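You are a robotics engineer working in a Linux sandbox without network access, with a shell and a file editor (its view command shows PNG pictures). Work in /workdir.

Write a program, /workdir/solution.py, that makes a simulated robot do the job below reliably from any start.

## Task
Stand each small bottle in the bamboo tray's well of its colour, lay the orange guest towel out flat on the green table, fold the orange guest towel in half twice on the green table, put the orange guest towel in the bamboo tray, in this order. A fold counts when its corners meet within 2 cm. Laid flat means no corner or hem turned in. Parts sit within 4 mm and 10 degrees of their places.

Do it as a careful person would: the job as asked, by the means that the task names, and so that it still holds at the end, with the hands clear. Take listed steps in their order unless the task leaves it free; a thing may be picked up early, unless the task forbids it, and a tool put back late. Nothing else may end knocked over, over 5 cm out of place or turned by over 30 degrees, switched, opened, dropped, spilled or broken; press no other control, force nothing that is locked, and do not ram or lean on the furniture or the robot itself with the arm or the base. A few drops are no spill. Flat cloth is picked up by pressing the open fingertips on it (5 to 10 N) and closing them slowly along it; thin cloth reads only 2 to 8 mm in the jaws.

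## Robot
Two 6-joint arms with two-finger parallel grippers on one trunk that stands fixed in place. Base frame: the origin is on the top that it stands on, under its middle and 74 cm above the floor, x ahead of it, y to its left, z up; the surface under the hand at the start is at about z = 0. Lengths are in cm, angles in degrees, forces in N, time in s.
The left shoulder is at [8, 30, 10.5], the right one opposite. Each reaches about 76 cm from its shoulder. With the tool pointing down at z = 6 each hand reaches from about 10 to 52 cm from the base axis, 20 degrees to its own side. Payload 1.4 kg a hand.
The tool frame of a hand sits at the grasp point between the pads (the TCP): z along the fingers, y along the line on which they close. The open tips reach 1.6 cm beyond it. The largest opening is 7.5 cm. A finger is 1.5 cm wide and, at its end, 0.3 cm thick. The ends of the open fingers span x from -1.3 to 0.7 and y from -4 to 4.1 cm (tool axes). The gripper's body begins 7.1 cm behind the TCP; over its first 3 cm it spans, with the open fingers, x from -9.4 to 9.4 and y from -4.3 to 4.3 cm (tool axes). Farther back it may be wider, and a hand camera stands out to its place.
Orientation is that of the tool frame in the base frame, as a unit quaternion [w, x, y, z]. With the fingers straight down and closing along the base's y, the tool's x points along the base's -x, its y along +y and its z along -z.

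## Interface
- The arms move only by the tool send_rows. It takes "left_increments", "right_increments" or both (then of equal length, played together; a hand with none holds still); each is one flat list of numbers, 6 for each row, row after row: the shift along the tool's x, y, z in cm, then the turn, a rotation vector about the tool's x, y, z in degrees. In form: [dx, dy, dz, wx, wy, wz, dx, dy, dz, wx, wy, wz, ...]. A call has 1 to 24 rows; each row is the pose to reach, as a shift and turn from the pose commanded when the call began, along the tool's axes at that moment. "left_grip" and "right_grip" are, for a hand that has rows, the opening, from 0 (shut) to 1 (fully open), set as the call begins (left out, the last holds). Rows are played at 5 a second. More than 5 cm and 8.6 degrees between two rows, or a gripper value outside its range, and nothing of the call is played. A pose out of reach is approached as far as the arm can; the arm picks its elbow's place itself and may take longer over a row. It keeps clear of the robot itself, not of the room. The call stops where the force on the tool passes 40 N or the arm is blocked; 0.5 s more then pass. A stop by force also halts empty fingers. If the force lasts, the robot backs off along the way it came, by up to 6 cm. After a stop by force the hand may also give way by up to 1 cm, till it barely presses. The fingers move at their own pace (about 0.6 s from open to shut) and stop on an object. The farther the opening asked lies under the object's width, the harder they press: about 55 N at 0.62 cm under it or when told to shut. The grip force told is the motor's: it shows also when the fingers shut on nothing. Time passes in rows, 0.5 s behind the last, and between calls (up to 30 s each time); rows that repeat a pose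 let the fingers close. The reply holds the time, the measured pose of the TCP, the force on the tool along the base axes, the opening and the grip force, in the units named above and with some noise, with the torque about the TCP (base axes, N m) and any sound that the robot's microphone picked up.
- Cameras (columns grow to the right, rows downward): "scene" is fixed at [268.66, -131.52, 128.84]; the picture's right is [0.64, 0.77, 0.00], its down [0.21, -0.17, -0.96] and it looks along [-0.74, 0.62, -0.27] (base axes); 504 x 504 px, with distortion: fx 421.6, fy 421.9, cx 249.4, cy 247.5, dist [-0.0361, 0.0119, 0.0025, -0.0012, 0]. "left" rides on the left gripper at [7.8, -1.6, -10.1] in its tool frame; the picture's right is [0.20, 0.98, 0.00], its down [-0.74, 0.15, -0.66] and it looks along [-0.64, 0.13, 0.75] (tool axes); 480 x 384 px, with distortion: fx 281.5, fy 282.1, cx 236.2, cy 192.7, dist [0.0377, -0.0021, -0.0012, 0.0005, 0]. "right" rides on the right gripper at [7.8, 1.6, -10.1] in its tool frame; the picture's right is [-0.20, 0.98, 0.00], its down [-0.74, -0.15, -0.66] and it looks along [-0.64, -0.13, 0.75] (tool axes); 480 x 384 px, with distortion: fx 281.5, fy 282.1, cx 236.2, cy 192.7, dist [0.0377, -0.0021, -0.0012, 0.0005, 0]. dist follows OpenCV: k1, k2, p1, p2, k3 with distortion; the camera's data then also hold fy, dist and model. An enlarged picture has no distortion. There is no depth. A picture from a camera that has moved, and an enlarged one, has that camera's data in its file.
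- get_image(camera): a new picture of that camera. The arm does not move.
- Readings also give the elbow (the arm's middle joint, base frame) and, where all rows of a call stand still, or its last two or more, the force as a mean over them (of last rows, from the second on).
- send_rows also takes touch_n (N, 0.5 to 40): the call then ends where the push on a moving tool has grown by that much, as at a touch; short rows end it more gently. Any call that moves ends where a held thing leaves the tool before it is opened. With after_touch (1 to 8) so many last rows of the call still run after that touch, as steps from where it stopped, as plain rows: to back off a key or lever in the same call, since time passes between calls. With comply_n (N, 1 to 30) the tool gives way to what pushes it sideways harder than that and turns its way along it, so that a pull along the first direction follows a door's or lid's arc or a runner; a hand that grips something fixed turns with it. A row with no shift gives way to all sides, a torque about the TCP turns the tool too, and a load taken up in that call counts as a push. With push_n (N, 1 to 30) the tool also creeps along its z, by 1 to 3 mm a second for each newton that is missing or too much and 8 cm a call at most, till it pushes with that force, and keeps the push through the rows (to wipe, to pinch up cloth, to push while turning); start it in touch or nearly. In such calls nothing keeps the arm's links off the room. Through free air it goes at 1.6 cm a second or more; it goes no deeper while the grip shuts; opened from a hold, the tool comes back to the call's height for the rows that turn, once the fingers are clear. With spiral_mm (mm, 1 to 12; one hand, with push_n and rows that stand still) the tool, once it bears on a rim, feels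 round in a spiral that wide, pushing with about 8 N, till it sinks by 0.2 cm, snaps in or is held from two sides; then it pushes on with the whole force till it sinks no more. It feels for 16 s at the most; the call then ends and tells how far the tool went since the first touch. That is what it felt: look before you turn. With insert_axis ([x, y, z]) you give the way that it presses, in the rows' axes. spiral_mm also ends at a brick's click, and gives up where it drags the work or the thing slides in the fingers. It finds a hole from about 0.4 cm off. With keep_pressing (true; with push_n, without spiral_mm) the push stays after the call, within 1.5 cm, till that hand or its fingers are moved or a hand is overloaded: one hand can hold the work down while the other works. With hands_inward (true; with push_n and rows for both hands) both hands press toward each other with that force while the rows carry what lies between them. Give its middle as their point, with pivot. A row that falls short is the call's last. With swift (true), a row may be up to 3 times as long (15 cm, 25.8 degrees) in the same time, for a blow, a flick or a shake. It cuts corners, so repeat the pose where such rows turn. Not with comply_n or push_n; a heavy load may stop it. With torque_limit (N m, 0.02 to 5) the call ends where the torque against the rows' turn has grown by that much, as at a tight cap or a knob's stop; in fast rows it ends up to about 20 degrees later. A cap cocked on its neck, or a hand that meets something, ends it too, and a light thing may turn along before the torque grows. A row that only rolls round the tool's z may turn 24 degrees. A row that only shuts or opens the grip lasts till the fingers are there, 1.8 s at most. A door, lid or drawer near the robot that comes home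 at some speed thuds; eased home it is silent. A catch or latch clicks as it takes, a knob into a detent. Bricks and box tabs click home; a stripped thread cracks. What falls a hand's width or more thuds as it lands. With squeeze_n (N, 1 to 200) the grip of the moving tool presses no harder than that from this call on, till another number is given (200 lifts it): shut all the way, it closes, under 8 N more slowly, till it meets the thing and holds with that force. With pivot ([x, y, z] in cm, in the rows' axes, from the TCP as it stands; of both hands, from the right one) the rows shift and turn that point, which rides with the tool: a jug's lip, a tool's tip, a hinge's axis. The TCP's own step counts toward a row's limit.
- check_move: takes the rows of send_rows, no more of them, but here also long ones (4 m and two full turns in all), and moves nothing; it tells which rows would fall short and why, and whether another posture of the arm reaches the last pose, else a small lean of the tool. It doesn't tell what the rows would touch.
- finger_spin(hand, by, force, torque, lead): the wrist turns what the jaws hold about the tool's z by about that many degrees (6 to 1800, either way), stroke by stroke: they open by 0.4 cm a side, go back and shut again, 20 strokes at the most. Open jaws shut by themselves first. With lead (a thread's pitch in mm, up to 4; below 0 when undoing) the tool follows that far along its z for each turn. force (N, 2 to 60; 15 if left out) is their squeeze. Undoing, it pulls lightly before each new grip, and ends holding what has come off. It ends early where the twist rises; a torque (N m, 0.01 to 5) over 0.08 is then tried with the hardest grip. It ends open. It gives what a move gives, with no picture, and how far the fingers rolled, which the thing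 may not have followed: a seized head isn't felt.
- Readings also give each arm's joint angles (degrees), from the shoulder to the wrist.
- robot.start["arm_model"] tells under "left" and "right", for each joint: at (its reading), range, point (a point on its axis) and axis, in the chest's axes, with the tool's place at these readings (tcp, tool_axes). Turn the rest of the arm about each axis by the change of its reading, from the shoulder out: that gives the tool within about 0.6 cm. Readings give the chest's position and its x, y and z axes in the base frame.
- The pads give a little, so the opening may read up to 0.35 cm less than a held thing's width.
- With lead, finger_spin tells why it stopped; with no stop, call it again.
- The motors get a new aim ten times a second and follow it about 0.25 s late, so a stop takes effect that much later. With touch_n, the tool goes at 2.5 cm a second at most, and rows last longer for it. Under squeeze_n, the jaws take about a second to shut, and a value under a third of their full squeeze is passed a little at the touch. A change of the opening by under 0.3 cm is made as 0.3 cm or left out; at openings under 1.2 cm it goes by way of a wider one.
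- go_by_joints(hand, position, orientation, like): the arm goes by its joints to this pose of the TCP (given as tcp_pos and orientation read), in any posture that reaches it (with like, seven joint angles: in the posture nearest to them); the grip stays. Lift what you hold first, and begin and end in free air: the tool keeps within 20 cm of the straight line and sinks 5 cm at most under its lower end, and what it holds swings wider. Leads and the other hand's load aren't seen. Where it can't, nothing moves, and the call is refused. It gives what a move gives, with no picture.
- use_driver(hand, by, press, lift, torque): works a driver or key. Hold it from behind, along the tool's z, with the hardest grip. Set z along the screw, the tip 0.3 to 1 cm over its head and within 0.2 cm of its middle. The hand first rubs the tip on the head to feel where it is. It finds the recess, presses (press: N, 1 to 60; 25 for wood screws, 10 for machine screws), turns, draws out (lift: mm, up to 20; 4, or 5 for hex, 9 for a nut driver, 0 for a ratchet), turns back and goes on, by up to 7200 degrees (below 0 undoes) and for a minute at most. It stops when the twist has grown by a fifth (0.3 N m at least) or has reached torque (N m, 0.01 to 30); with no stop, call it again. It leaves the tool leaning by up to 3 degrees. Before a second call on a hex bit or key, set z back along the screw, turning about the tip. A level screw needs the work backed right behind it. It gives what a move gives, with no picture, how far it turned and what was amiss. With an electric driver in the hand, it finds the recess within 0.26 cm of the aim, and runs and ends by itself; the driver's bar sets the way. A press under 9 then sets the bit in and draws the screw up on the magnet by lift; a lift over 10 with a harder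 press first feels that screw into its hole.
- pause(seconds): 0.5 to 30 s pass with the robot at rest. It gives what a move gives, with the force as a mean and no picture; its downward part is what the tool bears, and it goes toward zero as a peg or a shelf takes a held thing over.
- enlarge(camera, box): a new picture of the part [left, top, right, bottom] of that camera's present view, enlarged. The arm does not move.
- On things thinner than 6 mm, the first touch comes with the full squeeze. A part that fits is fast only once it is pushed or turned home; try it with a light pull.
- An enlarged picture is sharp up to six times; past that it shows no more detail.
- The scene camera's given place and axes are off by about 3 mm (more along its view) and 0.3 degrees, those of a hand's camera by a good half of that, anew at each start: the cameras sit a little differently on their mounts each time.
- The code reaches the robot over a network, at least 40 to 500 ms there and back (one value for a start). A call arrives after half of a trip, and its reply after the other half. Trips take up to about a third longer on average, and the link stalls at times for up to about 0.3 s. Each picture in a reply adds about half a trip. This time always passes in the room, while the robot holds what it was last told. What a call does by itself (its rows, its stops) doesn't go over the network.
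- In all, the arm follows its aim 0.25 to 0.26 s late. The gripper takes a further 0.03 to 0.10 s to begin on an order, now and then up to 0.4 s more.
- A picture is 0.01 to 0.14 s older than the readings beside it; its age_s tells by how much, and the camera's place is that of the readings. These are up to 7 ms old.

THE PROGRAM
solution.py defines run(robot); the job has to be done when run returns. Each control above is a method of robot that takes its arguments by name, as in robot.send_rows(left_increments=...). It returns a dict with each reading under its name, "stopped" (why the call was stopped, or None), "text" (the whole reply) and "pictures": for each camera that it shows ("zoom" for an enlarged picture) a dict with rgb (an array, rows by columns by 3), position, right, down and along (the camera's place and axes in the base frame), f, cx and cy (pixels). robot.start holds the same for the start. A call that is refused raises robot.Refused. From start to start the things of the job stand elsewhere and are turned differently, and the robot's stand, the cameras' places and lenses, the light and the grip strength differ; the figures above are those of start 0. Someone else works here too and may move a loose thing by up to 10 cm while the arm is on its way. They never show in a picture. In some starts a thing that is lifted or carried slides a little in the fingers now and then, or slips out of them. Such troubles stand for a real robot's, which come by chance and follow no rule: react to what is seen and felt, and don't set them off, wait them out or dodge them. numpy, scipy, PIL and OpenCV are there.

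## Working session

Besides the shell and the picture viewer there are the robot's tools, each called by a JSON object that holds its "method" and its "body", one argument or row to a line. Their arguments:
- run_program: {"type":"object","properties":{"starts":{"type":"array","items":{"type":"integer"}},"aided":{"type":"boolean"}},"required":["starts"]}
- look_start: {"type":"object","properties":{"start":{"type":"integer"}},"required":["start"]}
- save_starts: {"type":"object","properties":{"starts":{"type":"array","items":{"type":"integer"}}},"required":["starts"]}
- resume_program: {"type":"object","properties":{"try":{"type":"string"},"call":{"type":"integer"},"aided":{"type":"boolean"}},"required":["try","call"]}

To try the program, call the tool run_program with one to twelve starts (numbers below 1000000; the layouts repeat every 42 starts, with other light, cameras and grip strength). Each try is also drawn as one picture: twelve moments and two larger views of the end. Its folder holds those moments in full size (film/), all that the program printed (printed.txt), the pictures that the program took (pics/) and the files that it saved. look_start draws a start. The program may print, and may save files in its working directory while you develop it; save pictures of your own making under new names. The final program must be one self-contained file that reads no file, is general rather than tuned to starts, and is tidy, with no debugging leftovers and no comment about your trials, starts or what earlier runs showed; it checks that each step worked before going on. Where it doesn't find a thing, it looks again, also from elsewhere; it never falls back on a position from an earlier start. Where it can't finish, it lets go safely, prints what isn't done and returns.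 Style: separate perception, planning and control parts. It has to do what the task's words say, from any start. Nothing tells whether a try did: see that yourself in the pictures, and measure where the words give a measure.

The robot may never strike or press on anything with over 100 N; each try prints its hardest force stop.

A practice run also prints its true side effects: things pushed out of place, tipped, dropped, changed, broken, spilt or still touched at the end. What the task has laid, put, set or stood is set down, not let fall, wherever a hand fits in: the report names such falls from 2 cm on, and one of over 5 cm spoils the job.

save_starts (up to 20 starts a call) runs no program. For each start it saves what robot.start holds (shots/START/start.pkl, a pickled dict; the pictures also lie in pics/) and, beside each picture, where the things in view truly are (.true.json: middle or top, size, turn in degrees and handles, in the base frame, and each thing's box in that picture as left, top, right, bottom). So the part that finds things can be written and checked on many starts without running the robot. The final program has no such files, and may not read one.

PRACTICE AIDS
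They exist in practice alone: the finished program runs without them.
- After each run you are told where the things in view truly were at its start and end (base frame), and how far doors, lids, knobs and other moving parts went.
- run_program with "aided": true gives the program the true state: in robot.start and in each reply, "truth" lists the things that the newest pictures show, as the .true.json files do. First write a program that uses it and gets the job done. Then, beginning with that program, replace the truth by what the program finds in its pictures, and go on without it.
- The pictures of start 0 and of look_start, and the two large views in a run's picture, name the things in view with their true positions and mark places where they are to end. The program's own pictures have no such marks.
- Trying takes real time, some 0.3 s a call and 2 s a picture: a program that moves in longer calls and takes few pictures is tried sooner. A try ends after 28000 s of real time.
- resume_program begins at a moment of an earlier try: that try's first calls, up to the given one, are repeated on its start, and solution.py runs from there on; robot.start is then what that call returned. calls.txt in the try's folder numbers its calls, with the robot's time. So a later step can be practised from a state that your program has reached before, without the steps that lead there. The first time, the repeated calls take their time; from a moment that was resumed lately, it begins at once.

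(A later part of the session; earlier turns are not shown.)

```bash
cd /workdir; cat src/34_plan_towel.py; cat src/24_outline.py
```

```text
PINCH_OPENING, PINCH_PUSH, PINCH_OUTSIDE, PINCH_INSET = 3.6, 7.0, 0.7, 1.5
TOWEL_MOVES, LAYER_SLIP, FOLD_REACH = 45, 1.7, 49.0
GOOD_PAIR, WORST_PAIR, SHAKE_EVERY = 4.0, 14.0, 7
SHEET_SIZES = {1: (TOWEL_LENGTH, TOWEL_WIDTH), 2: (21.4, 28.2), 3: (22.0, 14.6)}
CLOTH_HOVER, HANGING, WIDEST_SPAN = 11.0, (12.0, 43.0), 32.0


def rim_of(size):
    return evenly_spaced(np.array([[1, 1], [1, -1], [-1, -1], [-1, 1], [1, 1]]) * size / 2, 100)


def plan_site(arms, table):
    """The place for the flat towel, its length pointing away from the robot: bare, and in both hands' reach."""
    centres = np.mgrid[28:44:0.5, -32:32:0.5].reshape(2, -1).T
    rim = rim_of(SHEET_SIZES[1])
    rim = np.vstack([rim, rim[::5] * 0.7, rim[::10] * 0.3])
    found = []
    for yaw in range(-9, 22, 3):
        frame = Site(np.zeros(2), yaw)
        points = centres[:, None] + frame.point(*rim.T)[:, :2]
        room, inside = table.clutter.side_distance(points).min(axis=1), table.inside(points).min(axis=1)
        costs = 8 * np.maximum(1.2 - room, 0) + 2.5 * np.maximum(0.5 - inside, 0) + 1.5 * np.maximum(3.5 - np.minimum(room, inside), 0)
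        costs += max(yaw / 12, -yaw / 6) + np.maximum(np.abs(centres[:, 1] + 3) - 10, 0) ** 2 / 12
        for arm in arms:
            far, near = (centres + frame.point(end * TOWEL_LENGTH / 2, arm.side * TOWEL_WIDTH / 2)[:2] for end in (1, -1))
            costs += np.maximum(norm(far - arm.base[:2]) - 51, 0) ** 2 / 30 + np.maximum(19 - norm(near), 0) ** 2 / 6
            cramped = np.maximum(1.3 - norm((near - arm.base[:2]) / [9.5, 14.5]), 0)
            costs += 10 * cramped + 100 * np.maximum(cramped - 0.2, 0)
        found.append((costs.min(), Site(centres[costs.argmin()], yaw)))
    return min(found, key=lambda entry: entry[0])[1]


def landing(drop, start, end):
    """(Ahead, height) stages that lay a hanging cloth; they begin shallow, or its hem would buckle under."""
    stages = [(start, drop + 1.5), (start - 0.24 * drop, 0.94 * drop)]
    if start - end < 0.9 * drop:
        return stages + [(end + 2, 0.63 * drop), (end, 1.0)]
    return stages + [(start - 0.41 * drop, 0.83 * drop), (end + 4, 4), (end, 1.0)]


def plan_layings(site, span):
    """Ways to lay the towel, the best first, as (frame, span, stages).

    Held by a short edge, it is laid at its whole length. A long edge is turned to run along the site.
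    Else the edge that hangs free, which comes to lie smooth, is laid within the hands' reach.
    """
    flap = Pinch(site.centre, UP).flap
    drop = TOWEL_LENGTH - flap
    if abs(span - (TOWEL_WIDTH - 2 * PINCH_INSET)) < 2.4:
        for shift, spare in ((0, 5.0), (0, 2.0), (1.5, 2.0), (3, 2.0)):
            yield site, span, landing(drop, TOWEL_LENGTH / 2 + shift + spare, flap + shift - TOWEL_LENGTH / 2)
    if span > TOWEL_WIDTH:
        for turned, shift in itertools.product((-90, 90, -65, 65, -40, 40), (1, 5)):
            yield Site(site.point(shift, 0)[:2], site.yaw + turned), span, landing(TOWEL_WIDTH - flap, 14, -10.5)
    for start, end in ((22, -13), (16, -9)):
        yield site, min(span, TOWEL_WIDTH - 1), landing(drop, start, end)


def turning_over(ends, way, length, layers):
    """Waypoints that fold an edge over a cloth of this length, down onto the ends: those before a last look, and after."""
    top = 2 * layers * TOWEL_THICKNESS
    peak = [(length / 2 - 1.5, 0.69 * length)] if layers == 1 else []
    parts = [*peak, (length / 2 - 0.5, length / 2 - 7), (length / 5, top + 0.22 * length)], [(2.5, top + 3), (0, top + 0.3)]
    return [{hand: [at_height(end - back * way, z) for back, z in part] for hand, end in ends.items()} for part in parts]


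@dataclass
class Fold:
    """Pinches, the points of the lower layer that they are to meet, the way there, and how far the cloth is drawn against it."""
    pinches: dict
    goals: dict
    way: np.ndarray
    length: float
    pull: float = 0.0

    def turn(self, hand):
        """How far a hand turns to end as the mirror image of its pinch."""
        return 2 * wrap(heading(self.way) - heading(self.pinches[hand].inward))

    def outward(self, hand):
        return direction(heading(self.pinches[hand].inward) + self.turn(hand))

    def waypoints(self, shifts=None):
        shifts = shifts or dict.fromkeys(HANDS, -self.pull * self.way)
        ends = {hand: self.goals[hand] + shifts[hand] - self.outward(hand) * pinch.flap for hand, pinch in self.pinches.items()}
        over, down = turning_over(ends, self.way, self.length, self.pinches["left"].layers)
        return {hand: with_turns(points, self.turn(hand) * np.arange(1, len(points) + 1) / len(points)) for hand, points in over.items()}, down


def plan_first_fold(arms, sheet, twists, spare):
    """The near edge onto the far one, which is drawn in to easy reach; a little askew, which the second fold evens out."""
    way, pinches, goals = direction(sheet.yaw), {}, {}
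    for hand in HANDS:
        near, far = (sheet.corners[end, SIDE[hand]] for end in (-1, 1))
        pinches[hand] = corner_pinch(near, direction(sheet.yaw - 45 * SIDE[hand]), direction(sheet.yaw - twists[hand] * SIDE[hand]))
        offset = pinches[hand].point - near
        goals[hand] = far + offset - 2 * way * (offset @ way) + (0.3 * SIDE[hand] - LAYER_SLIP) * across(way) - 0.25 * way
    pulls = np.arange(2.0, 18.0)
    beyond = np.max([norm(goals[hand] - np.outer(pulls, way) - arms[hand].base[:2]) for hand in HANDS], axis=0) - FOLD_REACH
    return Fold(pinches, goals, way, TOWEL_LENGTH, pulls[np.maximum(beyond, 0).argmin()] + spare)


def plan_second_fold(sheet):
    """The left side of the halved towel onto the right one, so that the closed side will face the tray."""
    along = direction(sheet.yaw)
    places = {edge: {hand: sheet.corners[SIDE[hand], edge] - SIDE[hand] * 2.2 * along for hand in HANDS} for edge in (1, -1)}
    return Fold({hand: Pinch(place, -across(along), 2) for hand, place in places[1].items()},
                {hand: place + 0.4 * across(along) - 0.3 * along for hand, place in places[-1].items()}, -across(along), TOWEL_WIDTH)


def awkwardness(place, table):
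    """How badly the halved towel lies for the second fold: the hands hinder each other unless it is turned to the left."""
    ahead, left = place.centre
    wanted = np.interp(left, [-20, 0, 16], [15, 27, 48])
    room = table.room(place.point(*rim_of(SHEET_SIZES[2]).T)).min()
    return max(wanted - place.yaw, place.yaw - wanted - 10, 0) / 5 + max(abs(ahead - 32.5) - 2.5, 0) / 2 + max(2.5 - room, 0)


def plan_turnings(sheet, table):
    """Straight pulls on the left end of the fold that swing the halved towel round, the best first: (cost, pinch, waypoints, place)."""
    pinch = Pinch(sheet.corners[-1, 1] - 3 * across(direction(sheet.yaw)), direction(sheet.yaw), 2)
    hitch, options = pinch.point + 2.5 * pinch.inward, []
    arm = norm(hitch - sheet.centre)
    for bearing in range(140, 250, 10):
        step, lead = direction(sheet.yaw + bearing), heading(hitch - sheet.centre)
        way, turned = [], 0.0
        for distance in range(1, 22):
            turned += np.degrees(step @ across(direction(lead + turned)) / trailing_length(sheet.size, arm))
            way.append([*hitch + distance * step, 3.0, turned])
            place = Site(way[-1][:2] - arm * direction(lead + turned), sheet.yaw + turned)
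            options.append((awkwardness(place, table) + distance / 20 + abs(bearing - 180) / 100, pinch, way[::-3][::-1], place))
    return sorted(options, key=lambda option: option[0])


def trailing_length(size, arm):
    """A flat thing towed at this distance from its middle runs as if on an axle that far behind the hitch."""
    return arm + size @ size / 12 / arm


def plan_stowing(sheet, tray):
    """A pinch at the middle of the closed side, and waypoints that tow the folded towel square over the tray's rim."""
    middle = (sheet.corners[1, 1] + sheet.corners[-1, 1]) / 2
    pinch = Pinch(middle, -across(direction(sheet.yaw)), 4, TRAY_TOP * (tray.side_distance(middle) < 2))
    bed, length = Site(tray.bed, heading(across(tray.along))), trailing_length(sheet.size, 6.0) - 2
    first = pinch.point + pinch.inward * (length + 3)
    last = bed.point(np.clip(bed.local(first)[0] + 25, -length - 10, -length - 4), 0)[:2]
    handle = norm(last - first) / 3
    curve = BPoly(np.array([first, first - handle * pinch.inward, last - handle * direction(bed.yaw), last])[:, None], [0, 1])
    shares = np.linspace(0, 1, 10 if bed.local(last - first + bed.centre)[0] > 2 else 1)
    leads = unit(curve(shares, 1))
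    hitches = np.vstack([at_height(curve(shares) + length * leads, np.minimum(4.5 + 3 * shares, 6)), bed.point(3, 0, 6),
                         bed.point(sheet.size[1] / 2 + 0.7 - pinch.flap, 0, TRAY_TOP + 0.5)])
    return pinch, with_turns(hitches, wrap(np.append(heading(leads), [bed.yaw] * 2) - heading(-pinch.inward)))


def with_turns(points, turns=0.0):
    """Waypoints with a fourth number: how far the hand is to have turned there."""
    points = np.array(points, float)
    return points if points.shape[1] == 4 else at_radius(points, turns)


def pair_cost(first, second):
    """How unlike the two ends of the towel's short edge two corners of the outline are."""
    chord = second.tip - first.tip
    askew = sum(np.degrees(np.arccos(min((corner.edges @ unit(sign * chord)).max(), 1))) for corner, sign in ((first, 1), (second, -1)))
    spare = TOWEL_WIDTH - norm(chord)
    return first.doubt + second.doubt + min(askew / 25, 3) + max(spare, 0) / 4 + np.clip(-2 * (spare + 1.5), 0, 6)


def slanted_axes(yaw, slant):
    """Tool orientation whose camera looks toward yaw, with the fingers tipped by a plane vector of degrees."""
    return from_rotvec(at_height(-across(slant), 0)) @ tool_axes(yaw)


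def yaw_and_slant(axes):
    slant = unit(axes[:2, 2]) * np.degrees(np.arccos(np.clip(-axes[2, 2], -1, 1)))
    return np.array([heading(-(slanted_axes(0, -slant) @ FINGERS_DOWN @ axes)[:, 0]), *slant])


def fingertips(place, axes):
    return place + TIP_REACH * axes[..., 2]


@dataclass
class Pinch:
    """A pinch across an edge of the cloth: one fingertip on the table just outside `point`, the other on the cloth."""
    point: np.ndarray
    inward: np.ndarray
    layers: int = 1
    floor: float = 0.0

    @property
    def opening(self):
        return PINCH_OPENING + 0.5 * (self.layers - 1)

    @property
    def flap(self):
        """How far beyond the fingertips the edge comes to lie when it is let go."""
        return self.opening - PINCH_OUTSIDE - 0.85

    def pose(self, yaw, lean):
        """The tool's pose; it tips toward the cloth by as much as the cloth is thick."""
        rise = 0.4 * self.layers - 0.2
        tipped = from_rotvec(at_height(-across(self.inward) * np.degrees(rise / self.opening), 0))
        axes = tipped @ tool_axes(yaw, lean)
        middle = self.point + self.inward * (self.opening / 2 - PINCH_OUTSIDE) - 0.3 * direction(yaw)
        return at_height(middle, self.floor + rise / 2) - TIP_REACH * axes[..., 2], axes


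def corner_pinch(tip, middle, inward):
    """The pinch that closes along `inward` at a corner whose middle runs off along `middle`."""
    return Pinch(tip + PINCH_INSET * np.sqrt(2) * (middle - inward * (middle @ inward)), inward)


def corner_pinches(corner, wanted):
    """The ways to pinch a corner, each with a cost for closing along another direction than the wanted one."""
    middle = unit(corner.edges.sum(axis=0))
    half = np.degrees(np.arccos(middle @ corner.edges[0]))
    for turned in np.linspace(-1, 1, 5) * min(half, 90 - half):
        inward = direction(heading(middle) + turned)
        yield corner_pinch(corner.tip, middle, inward), np.degrees(np.arccos(min(abs(inward @ wanted), 1))) / 4


def top_pinch(point, inward):
    """A pinch with both fingertips on the cloth, which takes its top layer only; it feels its way down from high up."""
    return Pinch(point, inward, floor=TRAY_TOP + 0.3)


def top_pinches(outline):
    """Top pinches with their costs: near the corners, or else anywhere."""
    for corner in outline.corners[:6]:
        middle = unit(corner.edges.sum(axis=0))
        yield top_pinch(corner.tip + 4.5 * middle, middle), 5 * corner.doubt
    cells = FINE_CELLS[::20, ::20]
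    for cell in cells[outline.outside(cells) < -2.5][::3]:
        yield top_pinch(cell, direction(0)), 40


def hovering(arm, joints):
    place, axes = arm.pose(joints)
    return arm.reach(at_height(place, CLOTH_HOVER), axes)


def plan_pinches(arms, choices, clearances):
    """For each hand, one of its (pinch, cost) choices and a posture for it, clear of the other hand; and the cost."""
    yaws, leans = np.mgrid[-90:91:180, -12:37:4].reshape(2, -1)
    options = {}
    for hand, pinches in choices.items():
        rated = []
        for pinch, extra in pinches:
            joints, costs = rated_postures(arms[hand], *pinch.pose(heading(pinch.inward) + yaws, leans), clearances[hand])
            rated += zip(costs + extra + np.abs(leans) / 5, itertools.repeat(pinch), joints)
        options[hand] = sorted(rated, key=lambda option: option[0])[:60]
    costs = sum(np.ix_(*([option[0] for option in options[hand]] for hand in options)))
    if len(options) == 2:
        postures = {hand: np.array([option[2] for option in options[hand]]) for hand in options}
        for stage in (postures, {hand: hovering(arms[hand], joints) for hand, joints in postures.items()}):
            first, second = (arms[hand].all_spheres(joints, PINCH_OPENING)[:, 7:] for hand, joints in stage.items())
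            gaps = sphere_gap(first[:, None], second) - 1.0
            costs = np.where(gaps < 0.1, np.inf, costs + 5 * np.maximum(2 - gaps, 0))
    if costs.min() == np.inf:
        return None, np.inf
    best = np.unravel_index(costs.argmin(), costs.shape)
    return {hand: options[hand][index][1:] for hand, index in zip(options, best)}, costs.min()


def plan_carrying(arms, starts, tips, yaws, gaps):
    """Joint paths that take the fingertips of one or both hands through points (step, hand, xyz).

    The hands stay as upright, and as near their yaws (step, hand), as their joints and the gaps allow.
    Each hand's yaw and slant are sought as seen from its shoulder, where they change least.
    """
    bearings = heading(tips - [arm.base for arm in arms])
    first = np.array([yaw_and_slant(turn(2, -bearing) @ arm.pose(joints)[1]) for arm, joints, bearing in zip(arms, starts, bearings[0])])
    firmness = np.interp(tips[..., 2:], [4, 16], [1 / 8, 1 / 30])
    steps = norm(np.diff(tips, axis=0)).max(axis=1) + 0.3
    smoothing = np.kron(np.diff(np.eye(len(tips)), axis=0) / (3 * np.sqrt(steps))[:, None], np.eye(first.size))

    def postures(angles):
        axes = turn(2, bearings) @ slanted_axes(angles[..., 0], angles[..., 1:])
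        places = tips - TIP_REACH * axes[..., 2]
        return np.stack([arm.solve(places[..., i, :], axes[..., i, :, :]) for i, arm in enumerate(arms)], -2)

    def strains(angles):
        joints = postures(angles)
        awry = np.concatenate([wrap(angles[..., :1] + (bearings - yaws)[..., None]), angles[..., 1:]], -1) * firmness
        beyond = np.maximum(7 - np.minimum(joints - JOINT_LOW, JOINT_HIGH - joints), 0)
        close = 4 * np.maximum(1.5 - gaps(joints), 0)[..., None]
        return np.concatenate([awry, beyond, close], -1).reshape(angles.shape[:-2] + (-1,))

    def unpacked(values):
        return np.concatenate([first.ravel(), values]).reshape(tips.shape)

    def misfits(values):
        return np.concatenate([strains(unpacked(values)).ravel(), smoothing @ unpacked(values).ravel()])

    def slopes(values):
        nudges = 0.2 * np.eye(first.size).reshape(-1, 1, *first.shape)
        changes = (strains(unpacked(values) + nudges) - strains(unpacked(values) - nudges)) / 0.4
        return np.vstack([block_diag(*changes.transpose(1, 2, 0)), smoothing])[:, first.size:]

    guesses = np.tile(first * [1, 0, 0], (40, len(tips), 1, 1))
    guesses[..., 1] = 3.0 * np.arange(40)[:, None, None]
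    upright = np.minimum(Arm.joint_margin(postures(guesses)), 5).argmax(axis=0)
    guess = np.take_along_axis(guesses, upright[None, ..., None], 0)[0]
    best = least_squares(misfits, guess[1:].ravel(), slopes, ftol=1e-3, max_nfev=60)
    return postures(unpacked(best.x))


FINE_STEP = 0.2
FINE_CELLS = MAP_ORIGIN + np.moveaxis(np.indices((375, 841)), 0, -1) * FINE_STEP


@dataclass
class Corner:
    """A corner of the outline: its edges' directions, how far they run straight, and how unlike the cloth's own it is."""
    tip: np.ndarray
    edges: np.ndarray
    runs: np.ndarray
    doubt: float


@dataclass
class Sheet(Site):
    """A rectangle of cloth: its size along and across its heading, and its corners by (end, side), each 1 or -1."""
    size: np.ndarray
    corners: dict
    raggedness: float = 0.0

    def edges(self, key):
        """The directions in which the edges run off from a corner."""
        return -np.array(key)[:, None] * direction(self.yaw + np.array([0, 90]))

    def measures(self, length, width, neatness):
        """Is it a neat rectangle of this size?"""
        tips = np.reshape(list(self.corners.values()), (2, 2, 2))
        errors = np.concatenate([norm(tips[0] - tips[1]) - length, norm(tips[:, 0] - tips[:, 1]) - width])
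        return np.abs(errors).max() < neatness + 0.6 and self.raggedness < neatness


def ideal_sheet(centre, yaw, size):
    corners = {key: Site(centre, yaw).point(*np.multiply(key, size) / 2)[:2] for key in itertools.product((1, -1), repeat=2)}
    return Sheet(centre, yaw, np.array(size), corners)


def fit_line(points):
    """A point on the line, its direction from the first point to the last, and the points' scatter."""
    middle = points.mean(axis=0)
    _, spreads, axes = np.linalg.svd(points - middle, full_matrices=False)
    return middle, axes[0] * np.sign(axes[0] @ (points[-1] - points[0])), spreads[1] / np.sqrt(len(points))


def straight_run(points):
    """How far a line of points stays near its chord."""
    offsets = points - points[0]
    for end in range(len(points) - 1, 0, -2):
        if np.abs(offsets[:end] @ across(unit(offsets[end]))).max() < 0.5 + end * FINE_STEP / 40:
            return norm(offsets[end])
    return 0.0


class Outline:
    """The towel's shape from above: what some view shows as cloth and none as the table or the tray."""

    def __init__(self, views, table, layers=1):
        self.views, self.layers = views, layers
        levels = [at_height(FINE_CELLS, TOWEL_THICKNESS * (layer - 0.5)) for layer in {1, min(layers, 2)}]
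        cloth = np.max([view.sample(view.mask("towel"), levels[0]) for view in views], axis=0) > 0.5
        ground = np.max([view.sample(view.mask("ground") + view.mask("bamboo"), cells) for view in views for cells in levels], axis=0) > 0.5
        self.mask = ndimage.binary_fill_holes(largest_part(opened(cloth & ~ground & (table.inside(FINE_CELLS) > -3), 1)))
        self.area = self.mask.sum() * FINE_STEP ** 2
        if self.area < 40:
            raise Setback("the towel is not to be seen")
        self.outside = distance_from(self.mask, FINE_STEP)
        foreign = np.max([view.sample(view.lit - view.mask("towel"), levels[0]) for view in views], axis=0) > 0.9
        self.from_ground = distance_from(ground | foreign & ~self.mask & (table.room(FINE_CELLS) < 1), FINE_STEP)
        border = max(cv2.findContours(self.mask.astype(np.uint8), cv2.RETR_EXTERNAL, cv2.CHAIN_APPROX_NONE)[0], key=len)
        border = ndimage.gaussian_filter1d(MAP_ORIGIN + border[:, 0, ::-1] * FINE_STEP, 1.0, axis=0, mode="wrap")
        self.border = evenly_spaced(border, int(norm(np.diff(border, axis=0)).sum() / FINE_STEP))
        self.is_hidden = self.from_ground(self.border) > 0.8
        self.corners = sorted(self.find_corners(), key=lambda corner: corner.doubt)

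    def find_corners(self, span=15):
        before, after = np.roll(self.border, span, axis=0), np.roll(self.border, -span, axis=0)
        pointedness = (unit(before - self.border) * unit(after - self.border)).sum(axis=1)
        peaks = pointedness == ndimage.maximum_filter1d(pointedness, span + 2, mode="wrap")
        for index in np.flatnonzero(peaks & (pointedness > -0.72) & (self.outside((before + after) / 2) < 0)):
            sides = [self.border[(index + sign * np.arange(260)) % len(self.border)] for sign in (-1, 1)]
            middles, edges, scatters = map(np.array, zip(*(fit_line(side[4:22]) for side in sides)))
            apex = middles[0] + edges[0] * np.linalg.lstsq(edges.T, middles[1] - middles[0], rcond=None)[0][0]
            bluntness = norm(apex - self.border[index])
            unseen = np.mean([self.from_ground(side[:22]) > 0.7 for side in sides])
            doubt = abs(np.degrees(np.arcsin(edges[0] @ edges[1]))) / 12 + max(bluntness - 0.3, 0) / 0.3 + scatters.sum() / 0.15 + 4 * unseen
            yield Corner(apex if bluntness < 0.7 else self.border[index], edges, np.array([straight_run(side) for side in sides]), doubt)

    def crossing(self, tip, edges):
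        """Where the straight parts of two edges meet near a tip, which itself may be curled up or hidden."""
        for band in (3.0, 1.2):
            local, offsets = (self.border[~self.is_hidden] - tip) @ edges.T, []
            for run, off in (local.T, local.T[::-1]):
                near = (run > 2.5) & (run < 12) & (np.abs(off) < band)
                if near.sum() > 25:
                    offsets.append(theilslopes(off[near], run[near], method="joint")[1])
                else:
                    near = (run > 1.5) & (run < 20) & (np.abs(off) < band)
                    offsets.append(np.median(off[near]) if near.sum() > 5 else 0.0)
            tip = tip + offsets[::-1] @ edges
        return tip

    def sheet(self, yaw):
        """The rectangle that fits the outline, headed within 45 degrees of a yaw."""
        centre, _, tilt = cv2.minAreaRect(self.border.astype(np.float32))
        frame = Site(np.array(centre), yaw + wrap(4 * (tilt - yaw)) / 4)
        box = ideal_sheet(frame.centre, frame.yaw, np.ptp(frame.local(self.border), axis=0))
        corners = {key: self.crossing(tip, box.edges(key)) for key, tip in box.corners.items()}
        tips = np.array(list(corners.values()))
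        along, sideways = np.transpose(list(corners)) @ tips / 2
        polygon = tips[[0, 1, 3, 2, 0]]
        sticking_out = max(-cv2.pointPolygonTest(polygon.astype(np.float32), point, True) for point in self.border[::3].tolist())
        missing = -self.from_ground(np.vstack([tips, evenly_spaced(polygon, 200)])).min()
        return Sheet(tips.mean(axis=0), heading(along - across(sideways)), norm(np.array([along, sideways])), corners, max(sticking_out, missing))

    def border_near(self, point):
        distances = norm(self.border - point[:2])
        return self.border[distances < distances.min() + 4.0][::2]

    def shift_to(self, later, point, guess, reach):
        """How far the border round a point has moved in a later outline."""
        shifts = plane_grid(guess, reach, FINE_STEP / 2, 0).reshape(-1, 3)[:, :2]
        moved = shifts[:, None] + self.border_near(point)
        misfits = np.minimum(np.abs(later.outside(moved)) + np.maximum(later.from_ground(moved) - 0.8, 0), 1).mean(axis=1)
        best = (misfits + 0.15 * norm(shifts - guess) / reach).argmin()
        if not misfits[best] < 0.55:
            raise Setback("the towel is not where it was")
        return shifts[best]
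```

```bash
cd /workdir; cat src/55_bottles.py src/32_plan_bottles.py
```

```text
class BottleWork:
    """Brings the bottles into their wells, handing them over on the table where need be."""

    def __init__(self, skills, scene):
        self.skills, self.scene = skills, scene
        self.hand = self.colour = self.held = self.cap_end = self.slid = None

    def clearance(self, opening=BOTTLE_OPENING, floor=-0.8, **more):
        return self.skills.clearance(self.hand, floor, blocks=self.scene.blocks(self.colour), opening=opening, **more)

    def foot(self):
        place, axes = self.skills.pose(self.hand)
        return place + axes @ self.held.foot

    def grips_bottle(self):
        return 1.6 < self.skills.width(self.hand) < 3.3

    def pick(self, hand, colour):
        """Takes a bottle by its body: one that stands after a last look, one that lies after feeling for the ground."""
        self.hand, self.colour = hand, colour
        skills, arm, bottle = self.skills, self.skills.arms[hand], self.scene.bottles[colour]
        grip, axes = arm.pose(plan_bottle_grip(arm, bottle, self.clearance()))
        skills.travel(hand, arm.reach(at_height(grip, HOVER), axes), BOTTLE_OPENING)
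        if bottle.stands:
            cap = find_cap(skills.snap(hand), colour, bottle.cap[2], bottle.cap, 3.0)
            if cap is None or norm(cap - bottle.cap) > 1.5:
                raise Setback(f"the {colour} bottle is not where it was")
            bottle = self.scene.bottles[colour] = bottle_under(cap)
        grip = bottle.point(GRIP_HEIGHT) if bottle.stands else grip + 1.8 * UP
        moved = skills.glide({hand: [(grip + 4.5 * UP, axes), (grip, axes)]}, SLOW)
        if not moved or skills.settle(hand, grip, axes, 0.15) > 0.7:
            raise Setback(f"something is in the way of the {colour} bottle")
        if not bottle.stands:
            self.touch_down()
            skills.shift({hand: 0.3 * UP})
        skills.set_jaws({hand: 0}, 4)
        if not self.grips_bottle():
            raise Setback(f"the jaws missed the {colour} bottle")
        self.held, self.slid = bottle_in_hand(bottle, *skills.pose(hand)), 0.0
        self.cap_end = cap_height(skills.snap(hand), colour, self.held) or BOTTLE_HEIGHT

    def move(self, path, pace):
        if not self.skills.follow({self.hand: path}, pace) or not self.grips_bottle():
            self.scene.bottles[self.colour] = Bottle(self.foot(), UP)
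            raise Setback(f"the {self.colour} bottle did not get there")

    def move_foot(self, foot, axes):
        self.move(self.skills.line(self.hand, [(foot - axes @ self.held.foot, axes)]), SLOW)

    def check_hold(self):
        """Looks how far the held bottle has slid in the jaws, and allows for it from now on."""
        view = self.skills.snap(self.hand)
        cap_end = cap_height(view, self.colour, self.held) if self.skills.width(self.hand) > 2.45 else None
        slide = LONGEST_SLIDE - self.slid if cap_end is None else self.cap_end - cap_end
        self.held, self.slid = Bottle(self.held.point(-slide), self.held.axis), self.slid + slide
        return view

    def check_firm_hold(self):
        view = self.check_hold()
        if self.slid > 1.0:
            raise Setback(f"the {self.colour} bottle has slid too far in the jaws")
        return view

    def swing_over(self, goal):
        """Turns a bottle that lay on the table, in the air, until it is just above its place."""
        skills, arm = self.skills, self.skills.arms[self.hand]
        self.move_foot(self.foot() + 4 * UP, skills.pose(self.hand)[1])
        place, axes = arm.pose(goal)
        clearance = self.clearance(3.6, 0.0, load=bottle_spheres(self.held))
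        self.move(plan_travel(skills.joints(self.hand), arm.reach(place + 2.5 * UP, axes), clearance, skills.random), 3.0)

    def carry(self, foot, check_before=None):
        """Carries the bottle to just above a point; gives the tool's axes for standing it there.

        Before it passes over the block `check_before`, its hold is checked.
        """
        skills, arm = self.skills, self.skills.arms[self.hand]
        goal = plan_standing(arm, self.held, foot, self.clearance(3.6))
        if (skills.pose(self.hand)[1] @ self.held.axis)[2] < 0.8:
            self.swing_over(goal)
            return arm.pose(goal)[1]
        blocks = self.scene.blocks(self.colour) + [self.scene.table.heap]
        path = plan_carry(arm, skills.joints(self.hand), goal, self.held, blocks, self.clearance(3.6))
        first = 0 if check_before is None else (check_before.side_distance(arm.pose(path)[0]) < 4).argmax()
        if first > 8:
            self.move(path[:first + 1], 3.0)
            self.check_firm_hold()
            return self.carry(foot)
        self.move(path, 3.0)
        return arm.pose(goal)[1]

    def let_go(self, opening):
        self.skills.set_jaws({self.hand: opening})
        self.held = None
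        self.skills.rise(self.hand)

    def touch_down(self):
        """Lets the hand sink until it, or what it holds, bears on something."""
        down = -UP @ self.skills.pose(self.hand)[1]
        for _ in range(4):
            height = self.skills.pose(self.hand)[0][2]
            self.skills.hold_still([self.hand], 6, push_n=4, insert_axis=down.tolist())
            if self.skills.pose(self.hand)[0][2] > height - 0.15:
                return

    def set_down(self, foot, check=True):
        axes = self.carry(foot)
        if not looks_bare(self.check_hold(), foot) and check:
            raise Setback("something lies where the bottle was to stand")
        self.move_foot(foot + 0.8 * UP, axes)
        self.touch_down()
        self.scene.bottles[self.colour] = Bottle(at_height(self.foot(), foot[2]), UP)
        self.let_go(BOTTLE_OPENING)

    def stand_up(self):
        """Stands up a bottle that lay, or at least lays it down the way that allows it."""
        skills, arm = self.skills, self.skills.arms[self.hand]
        spot = self.bare_spot([self.hand], self.foot())
        try:
            plan_standing(arm, self.held, spot, self.clearance(3.6))
        except Setback:
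            place, axes = arm.pose(goal := plan_lying(arm, self.held, at_height(spot, 1.9), self.clearance()))
            self.swing_over(goal)
            skills.glide({self.hand: [(place, axes)]}, SLOW)
            self.scene.bottles[self.colour] = Bottle(self.foot(), axes @ self.held.axis)
            self.let_go(BOTTLE_OPENING)
            raise Setback(f"the {self.colour} bottle had to be turned first") from None
        self.set_down(spot, check=False)

    def insert(self):
        """Stands the held bottle in its well, and checks by depth and by sight that it is in."""
        skills, scene, hand, colour = self.skills, self.scene, self.hand, self.colour
        well = scene.tray.wells[colour]
        axes = self.carry(well, scene.tray.block)
        self.move_foot(well + 2.4 * UP, axes)
        pairs = scene.sight_wells([self.check_firm_hold()], 1.0)
        if not len(pairs):
            raise Setback("the wells are not where they were")
        was, seen = pairs[norm(pairs[:, 0] - well[:2]).argmin()]
        well = well + at_height(seen - was, 0)
        for width in (4, 8):
            skills.settle(hand, well + 0.6 * UP - axes @ self.held.foot, axes)
            skills.hold_still([hand], 12, push_n=6, spiral_mm=width)
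            if self.foot()[2] < TRAY_TOP - 0.6:
                break
        else:
            raise Setback(f"the {colour} bottle does not go into its well")
        skills.hold_still([hand], 4, push_n=4)
        self.let_go(3.8)
        cap = find_cap(skills.snap(hand), colour, TRAY_FLOOR + BOTTLE_HEIGHT, well, 2.5)
        scene.bottles[colour] = Bottle(well, UP) if cap is None else bottle_under(cap)
        if not scene.is_seated(colour):
            raise Setback(f"the {colour} bottle does not stand in its well")

    def bare_spot(self, hands, near):
        blocks = self.scene.blocks(self.colour) + [self.scene.table.heap]
        return plan_bare_spot([self.skills.arms[hand] for hand in hands], self.scene.table, blocks, near)

    def find_posture(self, colour, opening=BOTTLE_OPENING, above=0.0):
        """Chooses the nearer hand that can get at a bottle, and gives its posture there or None."""
        bottle = self.scene.bottles[colour]
        first = nearest_hand(bottle.foot)
        for hand in (first, OTHER[first]):
            self.hand, self.colour = hand, colour
            with contextlib.suppress(Setback):
                return plan_bottle_grip(self.skills.arms[hand], bottle, self.clearance(opening), above)
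        return None

    def draw_out(self, colour):
        """Rests the half-shut fingertips astride a bottle that lies against something, and draws it clear."""
        skills, bottle = self.skills, self.scene.bottles[colour]
        for opening, above in STRADDLES:
            joints = self.find_posture(colour, opening, above)
            if joints is not None:
                break
        else:
            raise Setback(f"no hand can get at the {colour} bottle")
        hand, arm = self.hand, skills.arms[self.hand]
        shift, (place, axes) = plan_drawing(arm, bottle, self.scene.table, self.scene.blocks(colour)), arm.pose(joints)
        skills.travel(hand, arm.reach(at_height(place, HOVER), axes), opening)
        skills.glide({hand: [(place + 1.5 * UP, axes)]}, SLOW)
        self.touch_down()
        skills.shift({hand: shift}, 0.6, touch_n=20)
        skills.shift({hand: 1.5 * UP}, 0.4)
        self.scene.bottles[colour] = Bottle(bottle.foot + shift, bottle.axis)
        raise Setback(f"the {colour} bottle had to be drawn clear first")

    def pick_with_either(self, colour):
        if self.find_posture(colour) is None and not self.scene.bottles[colour].stands:
            self.draw_out(colour)
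        self.pick(self.hand, colour)

    def bring(self, colour):
        skills, scene = self.skills, self.scene
        well, bottle = scene.tray.wells[colour], scene.bottles[colour]
        placer = nearest_hand(scene.tray.centre)
        if not bottle.stands:
            self.pick_with_either(colour)
            self.stand_up()
            skills.park(self.hand)
        if norm((scene.bottles[colour].foot - skills.arms[placer].base)[:2]) > EASY_REACH:
            self.pick_with_either(colour)
            self.set_down(self.bare_spot(HANDS, well))
            skills.park(self.hand)
        self.pick(placer, colour)
        self.insert()
        skills.park(placer)

    def free_hands(self):
        """Stands a bottle that is still held on the bare table and draws both arms back."""
        if self.held is not None and self.grips_bottle():
            self.skills.shift({self.hand: max(TRAY_TOP + 1 - self.foot()[2], 0.1) * UP})
            self.set_down(self.bare_spot([self.hand], self.foot()), check=False)
        self.held = None
        for hand in sorted(HANDS, key=lambda hand: hand != self.hand):
            self.skills.set_jaws({hand: max(self.skills.width(hand), BOTTLE_OPENING)})
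            self.skills.park(hand)

    def recover(self):
        self.free_hands()
        self.scene.review()

    def run(self):
        """Fills the farthest well first; a bottle that gives trouble waits for the others."""
        scene, troubles = self.scene, dict.fromkeys(COLOURS, 0)
        order = sorted(COLOURS, key=lambda colour: -abs(scene.tray.wells[colour][1]))
        for _ in range(BOTTLE_MOVES):
            if all(map(scene.is_seated, COLOURS)):
                persist(scene.check_wells, 2, self.skills.withdraw)
            waiting = [colour for colour in order if not scene.is_seated(colour)]
            if not waiting:
                return
            colour = min(waiting, key=lambda colour: troubles[colour] // 2)
            try:
                self.bring(colour)
            except Setback as setback:
                print(f"Trying again: {setback}.")
                troubles[colour] += 1
                persist(self.recover, 3)
        raise Setback("the bottles do not come to stand in their wells")


BOTTLE_OPENING, GRIP_HEIGHT, LONGEST_SLIDE, EASY_REACH = 4.8, 5.7, 2.5, 46.0
BOTTLE_MOVES, STRADDLES = 24, ((2.4, 2.0), (1.7, 2.5), (0.8, 2.8))


def bottle_spheres(held):
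    return [[*held.point(height), BOTTLE_RADIUS] for height in (1.4, 3.4, 5.4)]


def bottle_in_hand(bottle, place, axes):
    """The bottle in the tool frame, once the jaws have centred it between them."""
    height = (place - bottle.foot) @ bottle.axis
    axis = unit(bottle.axis @ axes * [1, 0, 1])
    return Bottle((bottle.point(height) - place) @ axes * [1, 0, 1] - height * axis, axis)


def upright_poses(held, foot, yaws):
    """The tool poses, one for each yaw, in which the held bottle stands on this point."""
    axes = tool_axes(yaws, -np.degrees(np.arctan2(held.axis[0], -held.axis[2])))
    return foot - axes @ held.foot, axes


def rated_postures(arm, places, axes, clearance):
    """The joints for several tool poses, and the cost of each: infinite if out of reach or not clear of things."""
    joints = arm.solve(places, axes)
    hover = arm.reach(at_height(places, HOVER), axes)
    margins = np.minimum(arm.joint_margin(joints), arm.joint_margin(arm.solve(places + UP, axes)))
    gaps = np.minimum(clearance(joints), clearance(hover))
    costs = np.abs(joints[:, 5]) / 20 + 30 * np.maximum(1.5 - gaps, 0) + np.maximum(10 - margins, 0) / 2
    costs += np.maximum(LOADED_SHOULDER - hover[:, 1], 0)
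    costs[(margins < 2) | (gaps < 0.1) | (arm.joint_margin(hover) < 1.5)] = np.inf
    return joints, costs


def best_posture(arm, places, axes, clearance, extra_costs):
    joints, costs = rated_postures(arm, places, axes, clearance)
    if costs.min() == np.inf:
        raise Setback(f"the {arm.hand} hand can't get there")
    return joints[(costs + extra_costs).argmin()]


def plan_bottle_grip(arm, bottle, clearance, above=0.0):
    """The posture to grip a bottle in. One that lies is best taken near its cap, with level jaws that lean toward its foot."""
    if bottle.stands:
        yaws, leans = np.mgrid[-180:180:10, 0:40:5].reshape(2, -1)
        return best_posture(arm, np.tile(bottle.point(GRIP_HEIGHT), (len(yaws), 1)), tool_axes(yaws, leans), clearance, leans / 2)
    backward, leans, rolls, twists, lower = np.mgrid[-1:2:2, -20:39:4, -24:25:12, -16:17:16, 0:4.1:2].reshape(5, -1)
    axes = from_rotvec(np.outer(rolls, bottle.axis)) @ tool_axes(heading(bottle.axis) + 90 * (1 + backward) + twists, leans)
    places = bottle.point(GRIP_HEIGHT - lower) - axes[..., 2] * np.abs(rolls)[:, None] / 25 + above * UP
    return best_posture(arm, places, axes, clearance, 20 * lower + 2 * np.abs(rolls) + 2 * np.abs(twists) - backward * leans)


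def plan_drawing(arm, bottle, table, blocks):
    """The shift, across its axis, that takes a lying bottle out into the open."""
    shifts = np.outer([-6, 6], np.cross(UP, bottle.axis))
    ways = bottle.point(BOTTLE_HEIGHT / 2) + np.linspace(shifts / 3, shifts, 3)
    rooms = np.min([block.side_distance(ways) for block in blocks] + [table.inside(ways) + 1, norm((ways - arm.base)[..., :2]) - 5], axis=(0, 1))
    if rooms.max() < 2:
        raise Setback("there is no room to draw the bottle clear")
    return shifts[rooms.argmax()]


def plan_lying(arm, held, place, clearance):
    """The posture that lays a held bottle down with its foot away from the arm, where it is easy to stand up."""
    lean = np.degrees(np.arctan2(held.axis[2], held.axis[0]))
    lean, flipped = wrap(2 * lean) / 2, held.axis[0] < 0
    yaws = np.arange(-180, 180, 5)
    costs = np.abs(wrap(yaws + 180 * flipped - heading(place - arm.base)))
    return best_posture(arm, np.tile(place, (len(yaws), 1)), tool_axes(yaws, -lean), clearance, costs / 2)


def plan_standing(arm, held, foot, clearance):
    yaws = np.arange(-180, 180, 5)
    return best_posture(arm, *upright_poses(held, foot, yaws), clearance, np.zeros(len(yaws)))


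def plan_bare_spot(arms, table, blocks, near):
    """A bare place that these arms reach with upright fingers."""
    spots = MAP_CELLS[::2, ::2].reshape(-1, 3)
    room = np.min([table.room(spots)] + [block.side_distance(spots) for block in blocks], axis=0)
    reaches = np.array([norm((spots - arm.base)[:, :2]) for arm in arms])
    costs = (4 * np.maximum(7 - room, 0) + np.maximum(reaches - 36, 0).sum(axis=0) + 3 * np.maximum(22 - reaches, 0).sum(axis=0)
             + 3 * np.maximum(21 - norm(spots), 0) + norm(spots - near) / 20)
    return spots[costs.argmin()]


def cheapest_way(cells, costs, start, goal, count=120):
    """A smooth line of evenly spaced points through a grid of costs."""
    index = np.arange(costs.size).reshape(costs.shape)[2:-2, 2:-2].ravel()
    steps = [(i, j) for i in range(-2, 3) for j in range(-2, 3) if np.gcd(i, j) == 1]
    targets = np.array([index + i * costs.shape[1] + j for i, j in steps])
    weights = norm(np.array(steps))[:, None] * (costs.ravel()[index] + costs.ravel()[targets])
    graph = csr_matrix((weights.ravel(), (np.tile(index, len(steps)), targets.ravel())), (costs.size, costs.size))
    points = cells.reshape(-1, 3)[:, :2]
    route, last = [norm(points - start[:2]).argmin()], norm(points - goal[:2]).argmin()
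    previous = dijkstra(graph, indices=last, return_predecessors=True)[1]
    while previous[route[-1]] >= 0:
        route.append(previous[route[-1]])
    way = np.vstack([start[:2], points[route[1:-1]], goal[:2]])
    for _ in range(4):
        way[1:-1] = (way[:-2] + 2 * way[1:-1] + way[2:]) / 4
    return evenly_spaced(way, count)


def plan_carry(arm, start, goal, held, blocks, clearance):
    """A joint path that takes a bottle round what stands in its way, and over low things."""
    ends = [arm.pose(joints) for joints in (start, goal)]
    feet = np.array([place + axes @ held.foot for place, axes in ends])
    cells = MAP_CELLS[::2, ::2]
    reaches = norm((cells - arm.base)[..., :2])
    costs = 1 + 3 * (np.maximum(18 - reaches, 0) + np.maximum(reaches - 46, 0) + np.maximum(18 - norm(cells), 0)) + np.maximum(28 - reaches, 0) / 5
    for block in blocks:
        costs += (4 + block.height ** 2 / 4) * np.clip((5 - block.side_distance(cells)) / 3, 0, 1) ** 2
    way = cheapest_way(cells, costs, *feet)
    needed = np.max([np.where(block.side_distance(way) < BOTTLE_RADIUS + 0.9, block.height + 0.5, 0) for block in blocks], axis=0)
    heights = (needed + 1.8 - 0.8 * np.maximum(norm(way[:, None] - way) - 1.5, 0)).max(axis=1)
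    bearings, share = heading(way - arm.base[:2]), np.linspace(0, 1, len(way))
    first, last = turn(2, -bearings[0]) @ ends[0][1], turn(2, -bearings[-1]) @ ends[1][1]
    rolls = turn(2, (goal[5] - start[5]) * share)
    axes = turn(2, bearings) @ rolls @ first @ from_rotvec(share[:, None] * to_rotvec((rolls[-1] @ first).T @ last))
    axes = np.concatenate([np.repeat(axes[:1], 8, axis=0), axes])
    for extra in (0, 1.5, 3, 5, 7):
        line = np.vstack([np.linspace(feet[0], [*way[0], heights[0] + extra], 8), at_height(way, heights + extra)])
        path = arm.reach(line - axes @ held.foot, axes)
        if arm.joint_margin(path).min() > 1 and clearance(path).min() > min(1.0, clearance(path[[0, -1]]).min() - 0.3):
            return path
    raise Setback("no clear way for the bottle")
```

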